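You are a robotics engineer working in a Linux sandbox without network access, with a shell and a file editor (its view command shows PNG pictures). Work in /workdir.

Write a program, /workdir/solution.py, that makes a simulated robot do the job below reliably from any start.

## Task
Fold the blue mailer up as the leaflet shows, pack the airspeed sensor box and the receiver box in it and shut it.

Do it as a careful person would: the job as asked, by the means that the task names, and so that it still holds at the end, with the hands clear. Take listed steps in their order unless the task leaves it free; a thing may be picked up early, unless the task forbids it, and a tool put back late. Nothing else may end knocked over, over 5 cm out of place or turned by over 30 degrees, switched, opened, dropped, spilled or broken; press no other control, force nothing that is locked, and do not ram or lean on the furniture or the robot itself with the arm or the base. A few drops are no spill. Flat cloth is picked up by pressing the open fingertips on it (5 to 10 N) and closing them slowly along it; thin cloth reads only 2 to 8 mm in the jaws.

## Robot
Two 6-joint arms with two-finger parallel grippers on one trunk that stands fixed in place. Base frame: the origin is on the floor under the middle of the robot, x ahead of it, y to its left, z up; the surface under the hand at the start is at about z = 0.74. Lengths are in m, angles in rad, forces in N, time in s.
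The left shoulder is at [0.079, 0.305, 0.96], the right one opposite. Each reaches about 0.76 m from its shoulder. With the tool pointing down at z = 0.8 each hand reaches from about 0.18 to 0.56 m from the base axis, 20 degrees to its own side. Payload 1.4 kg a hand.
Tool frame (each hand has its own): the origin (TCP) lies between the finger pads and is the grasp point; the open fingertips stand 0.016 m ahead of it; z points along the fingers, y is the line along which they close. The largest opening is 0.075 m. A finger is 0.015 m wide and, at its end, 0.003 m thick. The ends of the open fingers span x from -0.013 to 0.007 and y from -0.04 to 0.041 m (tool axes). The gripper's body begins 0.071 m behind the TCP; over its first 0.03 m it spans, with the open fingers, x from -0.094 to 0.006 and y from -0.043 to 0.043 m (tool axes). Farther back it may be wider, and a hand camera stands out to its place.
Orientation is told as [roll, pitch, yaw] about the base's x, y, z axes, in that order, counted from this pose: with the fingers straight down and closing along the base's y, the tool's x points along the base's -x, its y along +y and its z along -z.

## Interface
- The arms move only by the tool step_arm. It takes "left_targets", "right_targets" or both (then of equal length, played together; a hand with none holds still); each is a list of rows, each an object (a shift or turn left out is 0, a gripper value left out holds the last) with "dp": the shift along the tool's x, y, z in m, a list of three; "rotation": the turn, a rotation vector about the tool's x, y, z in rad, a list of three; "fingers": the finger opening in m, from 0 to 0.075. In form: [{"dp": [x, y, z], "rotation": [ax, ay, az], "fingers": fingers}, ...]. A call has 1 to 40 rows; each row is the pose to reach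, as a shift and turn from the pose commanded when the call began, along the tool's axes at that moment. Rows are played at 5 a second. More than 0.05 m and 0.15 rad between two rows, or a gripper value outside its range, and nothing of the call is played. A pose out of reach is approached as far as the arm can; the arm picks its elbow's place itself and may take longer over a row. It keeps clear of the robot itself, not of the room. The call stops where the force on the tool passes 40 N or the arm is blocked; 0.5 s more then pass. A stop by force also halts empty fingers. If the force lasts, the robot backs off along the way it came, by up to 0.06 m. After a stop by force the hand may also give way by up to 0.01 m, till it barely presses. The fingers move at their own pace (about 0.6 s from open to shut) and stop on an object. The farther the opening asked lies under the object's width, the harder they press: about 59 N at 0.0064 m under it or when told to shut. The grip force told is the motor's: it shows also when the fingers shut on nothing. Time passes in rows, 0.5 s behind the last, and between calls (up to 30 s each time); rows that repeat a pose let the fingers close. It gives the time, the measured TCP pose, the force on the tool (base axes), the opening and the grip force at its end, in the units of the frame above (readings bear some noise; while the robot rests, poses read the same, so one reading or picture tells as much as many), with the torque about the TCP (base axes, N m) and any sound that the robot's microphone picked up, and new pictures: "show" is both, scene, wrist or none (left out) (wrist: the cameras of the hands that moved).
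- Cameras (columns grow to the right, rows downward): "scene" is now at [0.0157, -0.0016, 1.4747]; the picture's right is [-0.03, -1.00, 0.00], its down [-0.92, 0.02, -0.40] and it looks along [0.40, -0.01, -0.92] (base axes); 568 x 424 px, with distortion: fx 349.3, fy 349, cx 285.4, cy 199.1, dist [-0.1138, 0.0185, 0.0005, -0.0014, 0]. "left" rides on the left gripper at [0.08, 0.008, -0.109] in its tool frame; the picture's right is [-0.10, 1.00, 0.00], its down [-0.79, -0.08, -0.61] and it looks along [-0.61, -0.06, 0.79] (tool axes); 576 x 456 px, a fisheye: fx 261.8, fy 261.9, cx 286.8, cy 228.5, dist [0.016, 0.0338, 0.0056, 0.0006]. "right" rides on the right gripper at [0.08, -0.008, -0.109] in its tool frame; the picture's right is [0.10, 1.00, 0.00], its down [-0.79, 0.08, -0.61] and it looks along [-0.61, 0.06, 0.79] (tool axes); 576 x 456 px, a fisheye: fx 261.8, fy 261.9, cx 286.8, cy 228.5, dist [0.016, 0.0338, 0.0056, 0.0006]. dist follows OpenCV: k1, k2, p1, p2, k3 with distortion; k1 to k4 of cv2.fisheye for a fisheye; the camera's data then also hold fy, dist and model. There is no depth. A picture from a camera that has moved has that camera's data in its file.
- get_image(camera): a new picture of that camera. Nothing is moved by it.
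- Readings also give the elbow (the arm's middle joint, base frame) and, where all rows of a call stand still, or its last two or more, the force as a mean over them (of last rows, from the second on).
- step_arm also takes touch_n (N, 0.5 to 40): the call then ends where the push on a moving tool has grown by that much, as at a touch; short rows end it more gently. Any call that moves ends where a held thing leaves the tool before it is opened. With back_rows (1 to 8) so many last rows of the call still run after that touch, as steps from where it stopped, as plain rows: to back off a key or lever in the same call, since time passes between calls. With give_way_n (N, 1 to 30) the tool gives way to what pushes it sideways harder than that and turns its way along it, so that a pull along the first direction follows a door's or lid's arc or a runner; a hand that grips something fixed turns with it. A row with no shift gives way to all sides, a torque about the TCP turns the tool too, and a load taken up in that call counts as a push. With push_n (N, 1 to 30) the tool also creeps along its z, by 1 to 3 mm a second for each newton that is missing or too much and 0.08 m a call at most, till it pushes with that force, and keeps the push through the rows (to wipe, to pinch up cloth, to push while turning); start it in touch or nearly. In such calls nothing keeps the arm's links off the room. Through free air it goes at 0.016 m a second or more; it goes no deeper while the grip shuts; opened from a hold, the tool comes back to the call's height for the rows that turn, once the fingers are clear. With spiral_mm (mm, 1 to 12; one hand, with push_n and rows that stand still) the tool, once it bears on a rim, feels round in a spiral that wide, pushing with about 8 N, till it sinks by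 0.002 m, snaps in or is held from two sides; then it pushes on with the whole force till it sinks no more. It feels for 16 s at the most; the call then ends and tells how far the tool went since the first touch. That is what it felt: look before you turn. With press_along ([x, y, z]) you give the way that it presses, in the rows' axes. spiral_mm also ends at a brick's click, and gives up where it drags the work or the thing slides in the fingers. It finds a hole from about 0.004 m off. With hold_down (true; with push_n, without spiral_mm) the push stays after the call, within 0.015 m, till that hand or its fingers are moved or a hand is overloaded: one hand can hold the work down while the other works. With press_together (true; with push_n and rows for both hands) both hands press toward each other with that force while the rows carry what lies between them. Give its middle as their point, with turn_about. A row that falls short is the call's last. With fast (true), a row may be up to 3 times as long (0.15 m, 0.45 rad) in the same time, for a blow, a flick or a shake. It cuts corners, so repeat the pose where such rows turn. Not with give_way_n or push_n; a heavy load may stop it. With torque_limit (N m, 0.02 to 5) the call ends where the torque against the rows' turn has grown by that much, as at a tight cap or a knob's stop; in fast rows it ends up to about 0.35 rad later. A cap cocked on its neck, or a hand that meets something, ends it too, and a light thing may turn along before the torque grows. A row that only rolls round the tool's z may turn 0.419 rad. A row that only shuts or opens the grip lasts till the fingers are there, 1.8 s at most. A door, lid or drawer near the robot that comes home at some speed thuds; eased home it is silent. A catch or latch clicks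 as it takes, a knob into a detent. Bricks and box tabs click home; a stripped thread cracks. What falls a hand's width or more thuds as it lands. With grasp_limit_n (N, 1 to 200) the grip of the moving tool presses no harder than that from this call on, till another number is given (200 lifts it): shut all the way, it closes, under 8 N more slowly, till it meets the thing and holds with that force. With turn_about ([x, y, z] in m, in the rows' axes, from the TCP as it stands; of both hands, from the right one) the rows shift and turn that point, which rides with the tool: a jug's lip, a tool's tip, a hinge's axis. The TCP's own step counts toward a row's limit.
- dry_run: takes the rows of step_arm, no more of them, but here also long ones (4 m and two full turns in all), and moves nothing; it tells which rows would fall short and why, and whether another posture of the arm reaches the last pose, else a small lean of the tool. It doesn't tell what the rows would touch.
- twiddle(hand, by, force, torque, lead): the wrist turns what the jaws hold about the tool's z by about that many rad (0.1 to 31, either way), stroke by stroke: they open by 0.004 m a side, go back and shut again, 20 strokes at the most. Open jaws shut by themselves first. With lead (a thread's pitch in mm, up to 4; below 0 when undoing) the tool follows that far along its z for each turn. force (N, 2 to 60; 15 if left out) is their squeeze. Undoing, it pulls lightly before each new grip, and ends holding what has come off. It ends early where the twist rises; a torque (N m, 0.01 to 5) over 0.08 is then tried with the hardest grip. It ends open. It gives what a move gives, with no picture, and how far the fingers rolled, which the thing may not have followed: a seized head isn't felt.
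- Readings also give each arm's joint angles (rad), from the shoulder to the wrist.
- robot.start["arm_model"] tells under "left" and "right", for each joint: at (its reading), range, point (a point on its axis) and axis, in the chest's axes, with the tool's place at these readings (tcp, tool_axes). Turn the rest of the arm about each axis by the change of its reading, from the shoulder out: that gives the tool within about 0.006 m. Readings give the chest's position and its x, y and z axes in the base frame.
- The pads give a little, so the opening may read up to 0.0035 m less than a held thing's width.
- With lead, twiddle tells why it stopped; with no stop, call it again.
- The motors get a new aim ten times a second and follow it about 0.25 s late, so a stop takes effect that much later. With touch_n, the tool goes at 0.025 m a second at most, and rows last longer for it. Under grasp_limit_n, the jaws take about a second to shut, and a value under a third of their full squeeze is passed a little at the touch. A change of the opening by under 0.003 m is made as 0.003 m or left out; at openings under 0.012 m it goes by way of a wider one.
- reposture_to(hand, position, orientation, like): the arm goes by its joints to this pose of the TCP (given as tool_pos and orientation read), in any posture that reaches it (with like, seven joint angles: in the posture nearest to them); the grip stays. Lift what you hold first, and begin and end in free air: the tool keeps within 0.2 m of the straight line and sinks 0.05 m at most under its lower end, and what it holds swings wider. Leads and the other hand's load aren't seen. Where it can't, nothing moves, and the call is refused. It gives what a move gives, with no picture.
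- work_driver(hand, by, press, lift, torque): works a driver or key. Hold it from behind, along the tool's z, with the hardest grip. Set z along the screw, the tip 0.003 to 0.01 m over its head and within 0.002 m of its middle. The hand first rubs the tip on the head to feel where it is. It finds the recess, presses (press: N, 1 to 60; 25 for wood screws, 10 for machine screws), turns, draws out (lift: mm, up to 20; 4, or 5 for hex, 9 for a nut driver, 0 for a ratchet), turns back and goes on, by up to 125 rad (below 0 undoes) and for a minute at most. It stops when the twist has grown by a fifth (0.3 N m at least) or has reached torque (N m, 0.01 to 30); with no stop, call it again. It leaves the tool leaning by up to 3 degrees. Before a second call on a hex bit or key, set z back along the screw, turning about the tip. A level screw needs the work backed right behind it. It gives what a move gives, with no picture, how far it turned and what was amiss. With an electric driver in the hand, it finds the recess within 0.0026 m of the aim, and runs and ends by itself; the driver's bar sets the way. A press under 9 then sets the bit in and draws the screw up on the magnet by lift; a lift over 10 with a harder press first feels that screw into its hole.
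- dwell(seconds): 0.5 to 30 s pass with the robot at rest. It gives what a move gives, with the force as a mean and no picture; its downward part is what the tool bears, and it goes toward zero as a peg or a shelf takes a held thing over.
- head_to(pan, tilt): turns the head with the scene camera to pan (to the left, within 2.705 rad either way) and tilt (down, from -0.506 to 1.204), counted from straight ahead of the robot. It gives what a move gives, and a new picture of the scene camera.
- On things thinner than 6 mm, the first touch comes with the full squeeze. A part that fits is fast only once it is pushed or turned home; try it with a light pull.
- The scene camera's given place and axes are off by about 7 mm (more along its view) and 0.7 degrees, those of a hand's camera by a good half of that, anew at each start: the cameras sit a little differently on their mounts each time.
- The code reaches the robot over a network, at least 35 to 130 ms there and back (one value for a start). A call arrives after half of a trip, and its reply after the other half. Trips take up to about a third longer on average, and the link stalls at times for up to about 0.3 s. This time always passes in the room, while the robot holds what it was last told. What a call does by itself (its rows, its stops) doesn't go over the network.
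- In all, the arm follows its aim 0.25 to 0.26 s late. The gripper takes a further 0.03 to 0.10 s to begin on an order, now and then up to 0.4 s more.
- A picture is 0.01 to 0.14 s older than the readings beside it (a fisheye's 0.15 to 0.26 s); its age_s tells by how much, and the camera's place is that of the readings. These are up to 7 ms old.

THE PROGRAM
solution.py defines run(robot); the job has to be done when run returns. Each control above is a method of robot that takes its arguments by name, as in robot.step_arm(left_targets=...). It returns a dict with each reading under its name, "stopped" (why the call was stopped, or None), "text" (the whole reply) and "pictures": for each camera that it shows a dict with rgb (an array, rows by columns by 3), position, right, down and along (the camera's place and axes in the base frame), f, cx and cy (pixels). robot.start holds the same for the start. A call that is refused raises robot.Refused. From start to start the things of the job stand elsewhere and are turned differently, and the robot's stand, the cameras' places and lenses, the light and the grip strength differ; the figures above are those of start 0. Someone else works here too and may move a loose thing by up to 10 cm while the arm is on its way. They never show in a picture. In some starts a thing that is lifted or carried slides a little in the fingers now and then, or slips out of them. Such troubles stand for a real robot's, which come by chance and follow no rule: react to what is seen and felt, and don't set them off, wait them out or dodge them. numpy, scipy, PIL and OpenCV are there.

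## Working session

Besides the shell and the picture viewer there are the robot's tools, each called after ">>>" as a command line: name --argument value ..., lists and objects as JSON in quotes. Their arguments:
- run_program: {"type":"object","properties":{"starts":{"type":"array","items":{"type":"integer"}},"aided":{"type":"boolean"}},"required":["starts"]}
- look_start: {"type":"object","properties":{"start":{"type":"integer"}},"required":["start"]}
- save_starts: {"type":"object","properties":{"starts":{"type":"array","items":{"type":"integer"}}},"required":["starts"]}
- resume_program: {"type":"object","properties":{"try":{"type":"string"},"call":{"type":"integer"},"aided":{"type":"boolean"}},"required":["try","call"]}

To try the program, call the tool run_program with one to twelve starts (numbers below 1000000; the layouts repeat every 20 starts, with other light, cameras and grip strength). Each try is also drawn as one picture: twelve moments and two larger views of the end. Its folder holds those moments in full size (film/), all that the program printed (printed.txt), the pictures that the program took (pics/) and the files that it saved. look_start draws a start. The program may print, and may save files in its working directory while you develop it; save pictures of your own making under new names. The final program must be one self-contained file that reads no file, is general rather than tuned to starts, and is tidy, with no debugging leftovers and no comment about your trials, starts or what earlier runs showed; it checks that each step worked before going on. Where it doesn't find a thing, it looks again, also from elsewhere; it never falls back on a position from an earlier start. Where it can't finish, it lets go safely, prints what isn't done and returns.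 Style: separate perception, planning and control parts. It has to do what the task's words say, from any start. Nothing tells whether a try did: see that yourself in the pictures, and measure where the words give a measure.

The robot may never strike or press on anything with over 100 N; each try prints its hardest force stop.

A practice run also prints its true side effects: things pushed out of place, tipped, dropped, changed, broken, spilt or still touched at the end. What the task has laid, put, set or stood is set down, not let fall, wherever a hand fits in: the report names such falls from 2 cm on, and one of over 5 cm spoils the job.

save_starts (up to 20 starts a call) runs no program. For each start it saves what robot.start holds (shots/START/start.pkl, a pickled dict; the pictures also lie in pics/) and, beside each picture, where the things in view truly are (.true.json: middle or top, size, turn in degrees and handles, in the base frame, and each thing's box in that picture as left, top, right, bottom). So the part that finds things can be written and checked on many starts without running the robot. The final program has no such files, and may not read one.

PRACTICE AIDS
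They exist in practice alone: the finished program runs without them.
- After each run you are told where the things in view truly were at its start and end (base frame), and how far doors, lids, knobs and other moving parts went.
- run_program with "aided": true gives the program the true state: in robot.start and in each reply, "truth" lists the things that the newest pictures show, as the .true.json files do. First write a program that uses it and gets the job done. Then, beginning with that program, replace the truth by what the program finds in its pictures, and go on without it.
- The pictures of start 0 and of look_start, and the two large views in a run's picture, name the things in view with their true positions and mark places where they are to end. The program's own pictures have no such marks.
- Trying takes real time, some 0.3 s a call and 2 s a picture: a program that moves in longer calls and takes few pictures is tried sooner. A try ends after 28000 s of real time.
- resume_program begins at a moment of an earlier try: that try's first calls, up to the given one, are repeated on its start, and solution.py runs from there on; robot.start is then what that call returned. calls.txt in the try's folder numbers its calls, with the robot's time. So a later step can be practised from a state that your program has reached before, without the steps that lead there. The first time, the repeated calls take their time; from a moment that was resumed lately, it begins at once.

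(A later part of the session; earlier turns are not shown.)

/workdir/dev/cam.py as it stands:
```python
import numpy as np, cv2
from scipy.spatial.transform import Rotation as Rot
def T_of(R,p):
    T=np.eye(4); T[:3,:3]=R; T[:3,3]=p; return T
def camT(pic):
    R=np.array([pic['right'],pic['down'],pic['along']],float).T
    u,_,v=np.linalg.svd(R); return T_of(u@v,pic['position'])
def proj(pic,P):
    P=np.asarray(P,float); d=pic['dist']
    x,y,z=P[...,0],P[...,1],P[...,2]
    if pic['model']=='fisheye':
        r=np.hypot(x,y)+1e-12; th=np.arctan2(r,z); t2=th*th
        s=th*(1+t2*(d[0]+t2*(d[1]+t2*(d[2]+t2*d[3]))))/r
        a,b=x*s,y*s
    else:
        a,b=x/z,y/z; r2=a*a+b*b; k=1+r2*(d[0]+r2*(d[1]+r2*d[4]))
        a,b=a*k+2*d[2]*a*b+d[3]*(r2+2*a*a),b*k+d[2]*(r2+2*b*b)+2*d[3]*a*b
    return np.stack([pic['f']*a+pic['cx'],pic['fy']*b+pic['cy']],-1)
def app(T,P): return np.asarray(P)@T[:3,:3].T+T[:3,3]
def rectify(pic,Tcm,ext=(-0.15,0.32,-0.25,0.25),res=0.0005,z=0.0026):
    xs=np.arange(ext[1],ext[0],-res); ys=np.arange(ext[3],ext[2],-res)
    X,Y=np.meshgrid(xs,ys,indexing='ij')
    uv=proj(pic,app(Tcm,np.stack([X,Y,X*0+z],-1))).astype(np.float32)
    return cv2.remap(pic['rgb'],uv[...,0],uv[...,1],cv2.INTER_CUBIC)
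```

```bash
cd /workdir; ls -la dev; ls runs | tail -15; wc -l dev/*.py
```

```text
total 96
drwxr-xr-x 3 agent agent  4096 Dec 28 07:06 .
drwxr-xr-x 8 agent agent  4096 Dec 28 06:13 ..
drwxr-xr-x 2 agent agent  4096 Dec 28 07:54 __pycache__
-rw-r--r-- 1 agent agent  1137 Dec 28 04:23 cam.py
-rw-r--r-- 1 agent agent  5685 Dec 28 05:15 geo.py
-rw-r--r-- 1 agent agent  1213 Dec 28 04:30 gripview.py
-rw-r--r-- 1 agent agent  3417 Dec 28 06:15 h.py
-rw-r--r-- 1 agent agent  1730 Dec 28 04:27 kcal.py
-rw-r--r-- 1 agent agent  8868 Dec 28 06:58 lib.py
-rw-r--r-- 1 agent agent  2133 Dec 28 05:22 mock.py
-rw-r--r-- 1 agent agent   671 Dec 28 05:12 mos.py
-rw-r--r-- 1 agent agent  7495 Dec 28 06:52 ops.py
-rw-r--r-- 1 agent agent  2302 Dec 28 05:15 opt.py
-rw-r--r-- 1 agent agent  3378 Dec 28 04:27 outl.py
-rw-r--r-- 1 agent agent 11044 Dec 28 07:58 seq.py
-rw-r--r-- 1 agent agent  1202 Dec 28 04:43 stiff.py
-rw-r--r-- 1 agent agent   741 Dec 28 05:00 tips.py
-rw-r--r-- 1 agent agent   477 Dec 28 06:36 wr.py
057_start9
058_start9
059_start9
060_start9
061_start9
062_start9
063_start9
064_start9
065_start9
066_start9
067_start9
068_start9
069_start9
070_start9
071_start9
   24 dev/cam.py
   94 dev/geo.py
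   20 dev/gripview.py
   58 dev/h.py
   30 dev/kcal.py
  165 dev/lib.py
   32 dev/mock.py
   10 dev/mos.py
  106 dev/ops.py
   37 dev/opt.py
   47 dev/outl.py
  167 dev/seq.py
   25 dev/stiff.py
   13 dev/tips.py
   10 dev/wr.py
  838 total
```

```bash
cd /workdir; cat dev/lib.py; cat dev/geo.py
```

```text
import numpy as np, cv2, pickle, time
from scipy.spatial.transform import Rotation as Rot
from cam import *
np.set_printoptions(precision=4,suppress=True,linewidth=200)
R0=np.diag([-1.,1,-1])
HANDS=('left','right')
def rpy(o): return Rot.from_euler('xyz',o).as_matrix()@R0
def expm(v): return cv2.Rodrigues(np.asarray(v,float))[0]
def logm(R): return Rot.from_matrix(R).as_rotvec()
def Rx(a): return expm([np.radians(a),0,0])
def Ry(a): return expm([0,np.radians(a),0])
def Rz(a): return expm([0,0,np.radians(a)])
inv=np.linalg.inv
J6=[0,1,3,4,5,6]
class Kin:
    def __init__(s,start,h):
        m=start['arm_model'][h]
        C=T_of(np.array(start['chest axes']).T,start['chest position'])
        s.at=np.array(m['at'])[J6]; s.pt=app(C,np.array(m['point'])[J6]); ax=np.array(m['axis'])[J6]@C[:3,:3].T
        s.ax=ax/np.linalg.norm(ax,axis=1)[:,None]
        s.lo,s.hi=np.array(m['range'])[J6].T
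        u,_,v=np.linalg.svd(np.array(m['tool_axes']).T)
        s.T0=C@T_of(u@v,m['tcp'])
    def chain(s,q):
        R=np.eye(3); t=np.zeros(3); P=[]; A=[]
        for i in range(6):
            P.append(R@s.pt[i]+t); A.append(R@s.ax[i])
            Ri=expm(s.ax[i]*(q[i]-s.at[i]))
            t=t+R@(s.pt[i]-Ri@s.pt[i]); R=R@Ri
        return T_of(R,t)@s.T0,np.array(P),np.array(A)
    def fk(s,q): return s.chain(q)[0]
    def jac(s,q):
        T,P,A=s.chain(q); return T,np.vstack([np.cross(A,T[:3,3]-P).T,A.T])
    def ik(s,T,q,n=40):
        q=np.array(q,float)
        for _ in range(n):
            F,J=s.jac(q); e=np.r_[T[:3,3]-F[:3,3],logm(T[:3,:3]@F[:3,:3].T)]
            if np.abs(e).max()<1e-5: break
            d=np.linalg.solve(J.T@J+1e-5*np.eye(6),J.T@e); q+=d*min(1,0.4/np.abs(d).max())
        return q,np.abs(e).max()
    def margin(s,q): return np.minimum(q-s.lo,s.hi-q).min()
def read(r,h): return T_of(rpy(r[h+'_orientation']),r[h+'_tool_pos'])
def joints(r,h): return np.array(r[h+'_joint angles'])[J6]
def lerp(A,B,t): return T_of(A[:3,:3]@expm(logm(A[:3,:3].T@B[:3,:3])*t),A[:3,3]+(B[:3,3]-A[:3,3])*t)
def line(A,B,ds=0.03,da=0.12):
    n=int(max(np.linalg.norm(B[:3,3]-A[:3,3])/ds,np.linalg.norm(logm(A[:3,:3].T@B[:3,:3]))/da))+1
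    return [lerp(A,B,k/n) for k in range(1,n+1)]
class Rig:
    def __init__(s,robot):
        s.robot=robot; s.r=robot.start; s.log=[]
        s.kin={h:Kin(s.r,h) for h in HANDS}
        s.cmd={h:read(s.r,h) for h in HANDS}
    def play(s,paths,fingers={},hold=1,show='none',tag='',**kw):
        n=max(len(p) for p in paths.values())+hold
        paths={h:list(p)+[p[-1]]*(n-len(p)) for h,p in paths.items()}
        for a in range(0,n,40):
            args={}
            for h,p in paths.items():
                C=inv(s.cmd[h]); rows=[]
                for i,T in enumerate(p[a:a+40]):
                    D=C@T; row=dict(dp=D[:3,3].tolist(),rotation=logm(D[:3,:3]).tolist())
                    if h in fingers:
                        f=fingers[h]; row['fingers']=float(f if np.isscalar(f) else f[min(a+i,len(f)-1)])
                    rows.append(row)
                args[h+'_targets']=rows; s.cmd[h]=p[a:a+40][-1]
            s.r=r=s.robot.step_arm(**args,show=show if a+40>=n else 'none',**kw)
            s.log.append(dict(r,cmd=dict(s.cmd),tag=tag))
            odd=[l for l in r['text'].split('\n') if 'reach' in l or 'sound' in l or 'stop' in l.lower() or 'heard' in l]
            if odd or r['stopped']:
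                print('!!',len(s.log),tag,[o[:90] for o in odd])
                if r['stopped'] and 'held thing' in r['stopped']:
                    import re
                    i=a+int(re.search(r'row (\d+)',r['stopped']).group(1))-1; P={}
                    for h in HANDS:
                        p=paths.get(h,[s.cmd[h]]*n); s.cmd[h]=read(r,h); P[h]=p[min(i,len(p)-1):]
                    m=max(len(line(s.cmd[h],P[h][0],0.03,0.12)) for h in P)
                    P={h:[lerp(s.cmd[h],p[0],k/m) for k in range(1,m)]+p for h,p in P.items()}
                    Fs={h:(f if np.isscalar(f) else [f[min(i,len(f)-1)]]*(m-1)+list(f[min(i,len(f)-1):])) for h,f in fingers.items()}
                    return s.play(P,Fs,hold=0,show=show,**kw)
                if r['stopped'] or any('reach' in l for l in odd):
                    raise RuntimeError('stopped')
        return r
    def go(s,h,T,f=None,ds=0.03,da=0.12,**kw):
        return s.play({h:line(s.cmd[h],T,ds,da)},{} if f is None else {h:f},**kw)
    def gojoint(s,h,T,f=None,**kw):
        k=s.kin[h]; q0,_=k.ik(s.cmd[h],joints(s.r,h)); q1,e=k.ik(T,q0)
        if e>1e-3 or k.margin(q1)<0.03: print('unreach',h,q1); return None
        n=int(np.abs(q1-q0).max()/0.1)+1
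        while True:
            P=[k.fk(q0+(q1-q0)*i/n) for i in range(n+1)]
            if all(np.linalg.norm(b[:3,3]-a[:3,3])<0.045 and np.linalg.norm(logm(a[:3,:3].T@b[:3,:3]))<0.14 for a,b in zip(P,P[1:])): break
            n+=1
        return s.play({h:P[1:]},{} if f is None else {h:f},**kw)
    def pic(s,c):
        r=s.robot.get_image(camera=c); r={**s.r,**r}; s.log.append(dict(r,cmd=dict(s.cmd),tag='pic')); return r
    def save(s): pickle.dump((s.robot.start,s.log),open('log.pkl','wb'))
def truth(r,name):
    for t in r.get('truth',[]):
        if t['name']==name: return t
def mailer_T(r):
    t=truth(r,'blue mailer'); return T_of(Rz(t['yaw']+90),[*t['centre'][:2],0.74])
def angles(r):
    return ' '.join(''.join(w[0] for w in t['name'].split()[2:]).upper()+'=%.0f'%t['now'] for t in sorted(r.get('truth',[]),key=lambda t:t['name']) if 'now' in t and 'mailer' in t['name'] and abs(t['now'])>=0.5)
class CRig(Rig):
    """Works in true mailer coordinates with given calibration."""
    def __init__(s,robot,dq,cm,M):
        super().__init__(robot); s.dq={h:np.radians(dq[h]) for h in HANDS}; s.M=M; s.cm=cm
        s.goal={h:s.true(h) for h in HANDS}; s.q={h:joints(s.r,h)+s.dq[h] for h in HANDS}
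    def true(s,h,r=None):
        r=r or s.r; k=s.kin[h]; q,_=k.ik(read(r,h),joints(r,h),3); return inv(s.M)@k.fk(q+s.dq[h])
    def tip(s,h): return app(s.true(h),[0,0,0.016])
    def run(s,paths,fingers={},**kw):
        out={}
        for h,P in paths.items():
            k=s.kin[h]; out[h]=[]
            for T in P:
                q,e=k.ik(s.M@T,s.q[h]); s.q[h]=q
                if e>1e-3 or k.margin(q-s.dq[h])<0.01: raise RuntimeError(f'unreachable {h} {q} {T[:3,3]}')
                out[h].append(k.fk(q-s.dq[h]))
            s.goal[h]=P[-1]
        return s.play(out,fingers,**kw)
    def via(s,h,Ts,f=None,ds=0.03,da=0.12,**kw):
        P=[];A=s.goal[h]
        for T in Ts: P+=line(A,T,ds,da); A=T
        return s.run({h:P},{} if f is None else {h:f},**kw)
def tool(tip,R,at=(0,0,0.016)): return T_of(R,np.array(tip)-R@np.array(at))
DQ9=dict(left=[-1.07,1.11,-0.48,1.7,0.88,-1.41],right=[1.66,-0.39,1.49,-3.17,0.75,-1.73])
CM9=dict(left=[-3.29,1.2,4.28,0.15,-0.08,0.17],right=[-1.28,2.85,2.76,-0.39,-0.25,-0.17])
M9=T_of(Rz(22),[0.315,-0.036,0.74])@T_of(Rz(0.88),[0.0023,0.0026,0])
KP=np.array([80,80,80,12,12,10.])
class W:
    """Waypoint: point `at` of the tool at `p`, attitude R, exerting force F there, opening f."""
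    def __init__(s,p,R,F=(0,0,0),at=(0,0,0.012),f=None):
        s.p=np.array(p,float); s.R=R; s.F=np.array(F,float); s.at=np.array(at,float); s.f=f
    @property
    def T(s): return tool(s.p,s.R,s.at)
    def mix(a,b,t):
        pa=app(a.T,b.at)
        return W(pa+(b.p-pa)*t,a.R@expm(logm(a.R.T@b.R)*t),a.F+(b.F-a.F)*t,b.at,b.f if a.f is None or b.f is None else a.f+(b.f-a.f)*t)
class FRig(CRig):
    def __init__(s,*a):
        super().__init__(*a); s.w={h:W(s.goal[h][:3,3],s.goal[h][:3,:3],at=(0,0,0),f=min(max(s.r[h+'_gripper_width'],0),0.075)) for h in HANDS}
    def expand(s,h,ws,ds,da,df=3):
        P=[];a=s.w[h]
        for b in ws:
            if b.f is None: b.f=a.f
            n=int(max(np.linalg.norm(b.p-app(a.T,b.at))/ds,np.linalg.norm(b.T[:3,3]-a.T[:3,3])/0.035,np.linalg.norm(logm(a.R.T@b.R))/da,np.linalg.norm(b.F-a.F)/df))+1
            P+=[a.mix(b,k/n) for k in range(1,n+1)]; a=b
        return P
    def do(s,ds=0.03,da=0.11,df=3,**kw):
        out={};fs={}
        for h in HANDS:
            if h not in kw: continue
            P=s.expand(h,kw.pop(h),ds,da,df); k=s.kin[h]; out[h]=[]; fs[h]=[w.f for w in P]; q=s.q[h]
            for w in P:
                q,e=k.ik(s.M@w.T,q); T,J=k.jac(q); F=s.M[:3,:3]@w.F
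                qc=q-s.dq[h]+J.T@np.r_[F,np.cross(T[:3,:3]@w.at,F)]/KP
                if e>1e-3 or k.margin(qc)<0.01: raise RuntimeError(f'unreachable {h} {q} {w.p}')
                out[h].append(k.fk(qc))
            s.w[h]=P[-1]; s.q[h]=q
        return s.play(out,fs,**kw)
    def rep(s,t,h='right',r=None):
        r=r or s.r; m=truth(r,'blue mailer')
        print(t,(app(s.true(h),s.w[h].at)*1e3).round(0),r[h+'_ft_force'],angles(r),(('tilt',m['tilt']) if m['tilt'] else '') if m else '')
def cs(a): return np.cos(np.radians(a)),np.sin(np.radians(a))
from lib import *
from scipy.spatial import ConvexHull
MM=1e-3
def rect(x0,x1,y0,y1): return [(x0,y0),(x1,y0),(x1,y1),(x0,y1)]
def sym(p): return p+[(x,-y) for x,y in p[::-1]]
PAN={}   # name: parent, hinge point, axis, outline
PAN['base']=(None,None,None,rect(-56.4,56.4,-93.2,93.2))
PAN['F']=('base',(-56.4,0),(0,1),sym([(-109.5,0),(-112.4,7),(-119.5,10),(-119.5,90),(-56.4,90)]))
PAN['B']=('base',(56.4,0),(0,-1),rect(56.4,119.3,-90,90))
PAN['L']=('B',(119.3,0),(0,-1),rect(119.3,229.2,-82,82))
PAN['T']=('L',(229.2,0),(0,-1),sym([(229.2,77.6),(268,77.6),(278,75),(285.3,67.6),(288,57.6)]))
for c,s in (('l',1),('r',-1)):
    m=lambda p:[(x,s*y) for x,y in p]
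    ear=[(59.6,90),(117.2,90),(115.6,119),(101.2,141.6),(60,141.6)]
    PAN[c+'BE']=('B',(0,s*90),(s,0),m(ear)); PAN[c+'FE']=('F',(0,s*90),(s,0),m([(-x,y) for x,y in ear]))
    PAN[c+'O']=('base',(0,s*93.2),(s,0),m(rect(-57.2,57.2,93.2,156.3)))
    PAN[c+'P']=(c+'O',(0,s*156.3),(s,0),m(rect(-53.4,53.4,156.3,163)))
    PAN[c+'I']=(c+'P',(0,s*163),(s,0),m([(-53.4,163),(53.4,163),(50.6,223.6),(-50.6,223.6)]))
    PAN[c+'W']=('L',(0,s*82),(s,0),m([(120.4,82),(126.8,100),(135,111.5),(144,120),(156,129),(168.8,136),(204,136),(223,84),(223,82)]))
def frames(a):
    T={}
    for n,(par,p,ax,_) in PAN.items():
        if par is None: T[n]=np.eye(4); continue
        p=np.array([*p,1.3])*MM; R=expm(np.radians(a.get(n,0))*np.array([*ax,0.])); T[n]=T[par]@T_of(R,p-R@p)
    return T
def polys(a):
    T=frames(a); return {n:app(T[n],np.c_[np.array(v[3]),np.full(len(v[3]),1.3)]*MM) for n,v in PAN.items()}
def _grid(o):
    o=np.array(o,np.float32); lo,hi=o.min(0),o.max(0)
    P=[(x,y) for x in np.arange(lo[0],hi[0],4) for y in np.arange(lo[1],hi[1],4) if cv2.pointPolygonTest(o,(float(x),float(y)),False)>0]
    for a,b in zip(o,np.roll(o,-1,0)): P+=list(a+(b-a)*np.linspace(0,1,int(np.linalg.norm(b-a)/2)+2)[:,None])
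    return np.c_[np.array(P),np.full(len(P),1.3)]*MM
GRID={n:_grid(v[3]) for n,v in PAN.items()}
def boxp(x0,x1,y0,y1,z0,z1): return np.array([(x,y,z) for x in(x0,x1) for y in(y0,y1) for z in(z0,z1)],float)
def parts(w):
    w=w*500; o={}
    for s,c in ((1,'+'),(-1,'-')):
        sec=lambda z,x0,x1,t:[(x,s*(w+y),z) for x in(x0,x1) for y in(0,t)]
        o['tip'+c]=np.array(sec(12,-8,3,2.3)+sec(0,-18,4,4))
        o['fin'+c]=np.array(sec(0,-18,4,4)+sec(-12,-29,4,6)+sec(-42,-55,6,17))
        o['root'+c]=np.array(sec(-42,-55,6,17)+sec(-58,-99,7,23)+sec(-72,-99,8,max(43-w,8) if w>16 else 27))
    o['body']=boxp(-94,6,-43,43,-101,-71)
    t=np.arange(8)*np.pi/4; o['motor']=np.array([(-44+33*np.cos(a),33*np.sin(a),z) for a in t for z in(-101,-270)])
    Rc=Ry(-37.7); o['cam']=boxp(-21,21,-21,21,-25,0)@Rc.T+[80,0,-109]
    o['stalk']=np.vstack([boxp(-15,-10,-6,6,-150,-140),boxp(85,90,-6,6,-145,-135)])
    return {k:v*MM for k,v in o.items()}
def clear(T,w,a,lim=0.008,skip=('tip',)):
    Fr=frames(a); out=[]; Ti=inv(T)
    for k,V in parts(w).items():
        if k.startswith(skip): continue
        E=ConvexHull(V).equations
        z=app(T,V)[:,2].min()
        if z<lim and not k.startswith('fin'): out.append((k,'table',z))
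        for n in PAN:
            d=(app(Ti@Fr[n],GRID[n])@E[:,:3].T+E[:,3]).max(1).min()-0.0013
            if d<lim: out.append((k,n,d))
    return ' '.join(f'{k}/{n}:{d*1e3:.0f}' for k,n,d in sorted(out,key=lambda o:o[2])[:5])
def handgap(T1,w1,T2,w2):
    best=(9,)
    for k,V in parts(w1).items():
        P=app(inv(T2)@T1,np.vstack([V]+[(V*t+np.roll(V,s,0)*(1-t)) for s in range(1,len(V)) for t in (.25,.5)]))
        for k2,V2 in parts(w2).items():
            E=ConvexHull(V2).equations; d=(P@E[:,:3].T+E[:,3]).max(1).min(); best=min(best,(round(d*1e3),k,k2)) if len(best)>1 else (round(d*1e3),k,k2)
    return best
def chest(T,w):
    d=9
    for k,V in parts(w).items():
        P=app(T,np.vstack([V]+[(V*t+np.roll(V,s,0)*(1-t)) for s in range(1,len(V)) for t in (.25,.5)]))
        d=min(d,np.hypot(np.maximum(P[:,0]-0.17,0),np.maximum(np.abs(P[:,2]-0.868)-0.028,0)).min())
    return round(d*1e3)
def draw(a,hands,name='tmp/a.png',views=((0,89.9),(0,0),(90,0),(35,30)),S=1000,size=400):
    faces=[(P,(200,110,50)) for P in polys(a).values()]
    for T,w in hands:
        for V in parts(w).values():
            H=ConvexHull(V); faces+=[(app(T,V[f]),(110,110,110)) for f in H.simplices]
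    ims=[]
    for az,el in views:
        c,s=cs(az); ce,se=cs(el); f=np.array([c*ce,s*ce,-se]); r=np.array([s,-c,0]); u=np.cross(r,f); im=np.full((size,size,3),255,np.uint8); Z=np.full((size,size),9.)
        yy,xx=np.mgrid[:size,:size]
        for P,col in faces:
            Q=P-[0,0,0.08]; uv=np.c_[size/2+S*Q@r,size/2-S*Q@u]; d=Q@f; m=np.zeros((size,size),np.uint8); cv2.fillPoly(m,[uv.round().astype(np.int32)],1); m=m>0
            co=np.linalg.lstsq(np.c_[uv,np.ones(len(uv))],d,rcond=None)[0]; D=np.clip(co[0]*xx[m]+co[1]*yy[m]+co[2],d.min(),d.max()); n=np.linalg.svd(P-P.mean(0))[2][2]
            ok=D<Z[m]; iy,ix=yy[m][ok],xx[m][ok]; Z[iy,ix]=D[ok]; im[iy,ix]=np.array(col)*(0.55+0.6*abs(n@[0.3,0.5,0.8]))
        ims.append(im)
    cv2.imwrite(name,np.hstack(ims))
def att(yaw=0,roll=0,pitch=0,h='right'):
    """Right-hand attitude; mirrored for the left. roll>0 leans the hand outward, pitch>0 camera down."""
    s=1 if h=='right' else -1
    return Rz(s*yaw)@Rx(s*roll)@Ry(-pitch)@R0
_st=pickle.load(open('/workdir/shots/9/start.pkl','rb')); KIN={h:Kin(_st,h) for h in HANDS}
def reach(h,T,x0=0.39,y0=0):
    k=KIN[h]; Tb=T_of(np.eye(3),[x0,y0,0.74])@T; s=1 if h=='right' else -1
    q,e=k.ik(Tb,[s*0.5,0.6,1.8,0.6,1.57,0],80)
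    m=np.minimum(q-k.lo,k.hi-q); return ('FAIL' if e>1e-3 else f'm{m.min():.2f}(j{m.argmin()+1})')+f' ch{chest(Tb,0)}'
```

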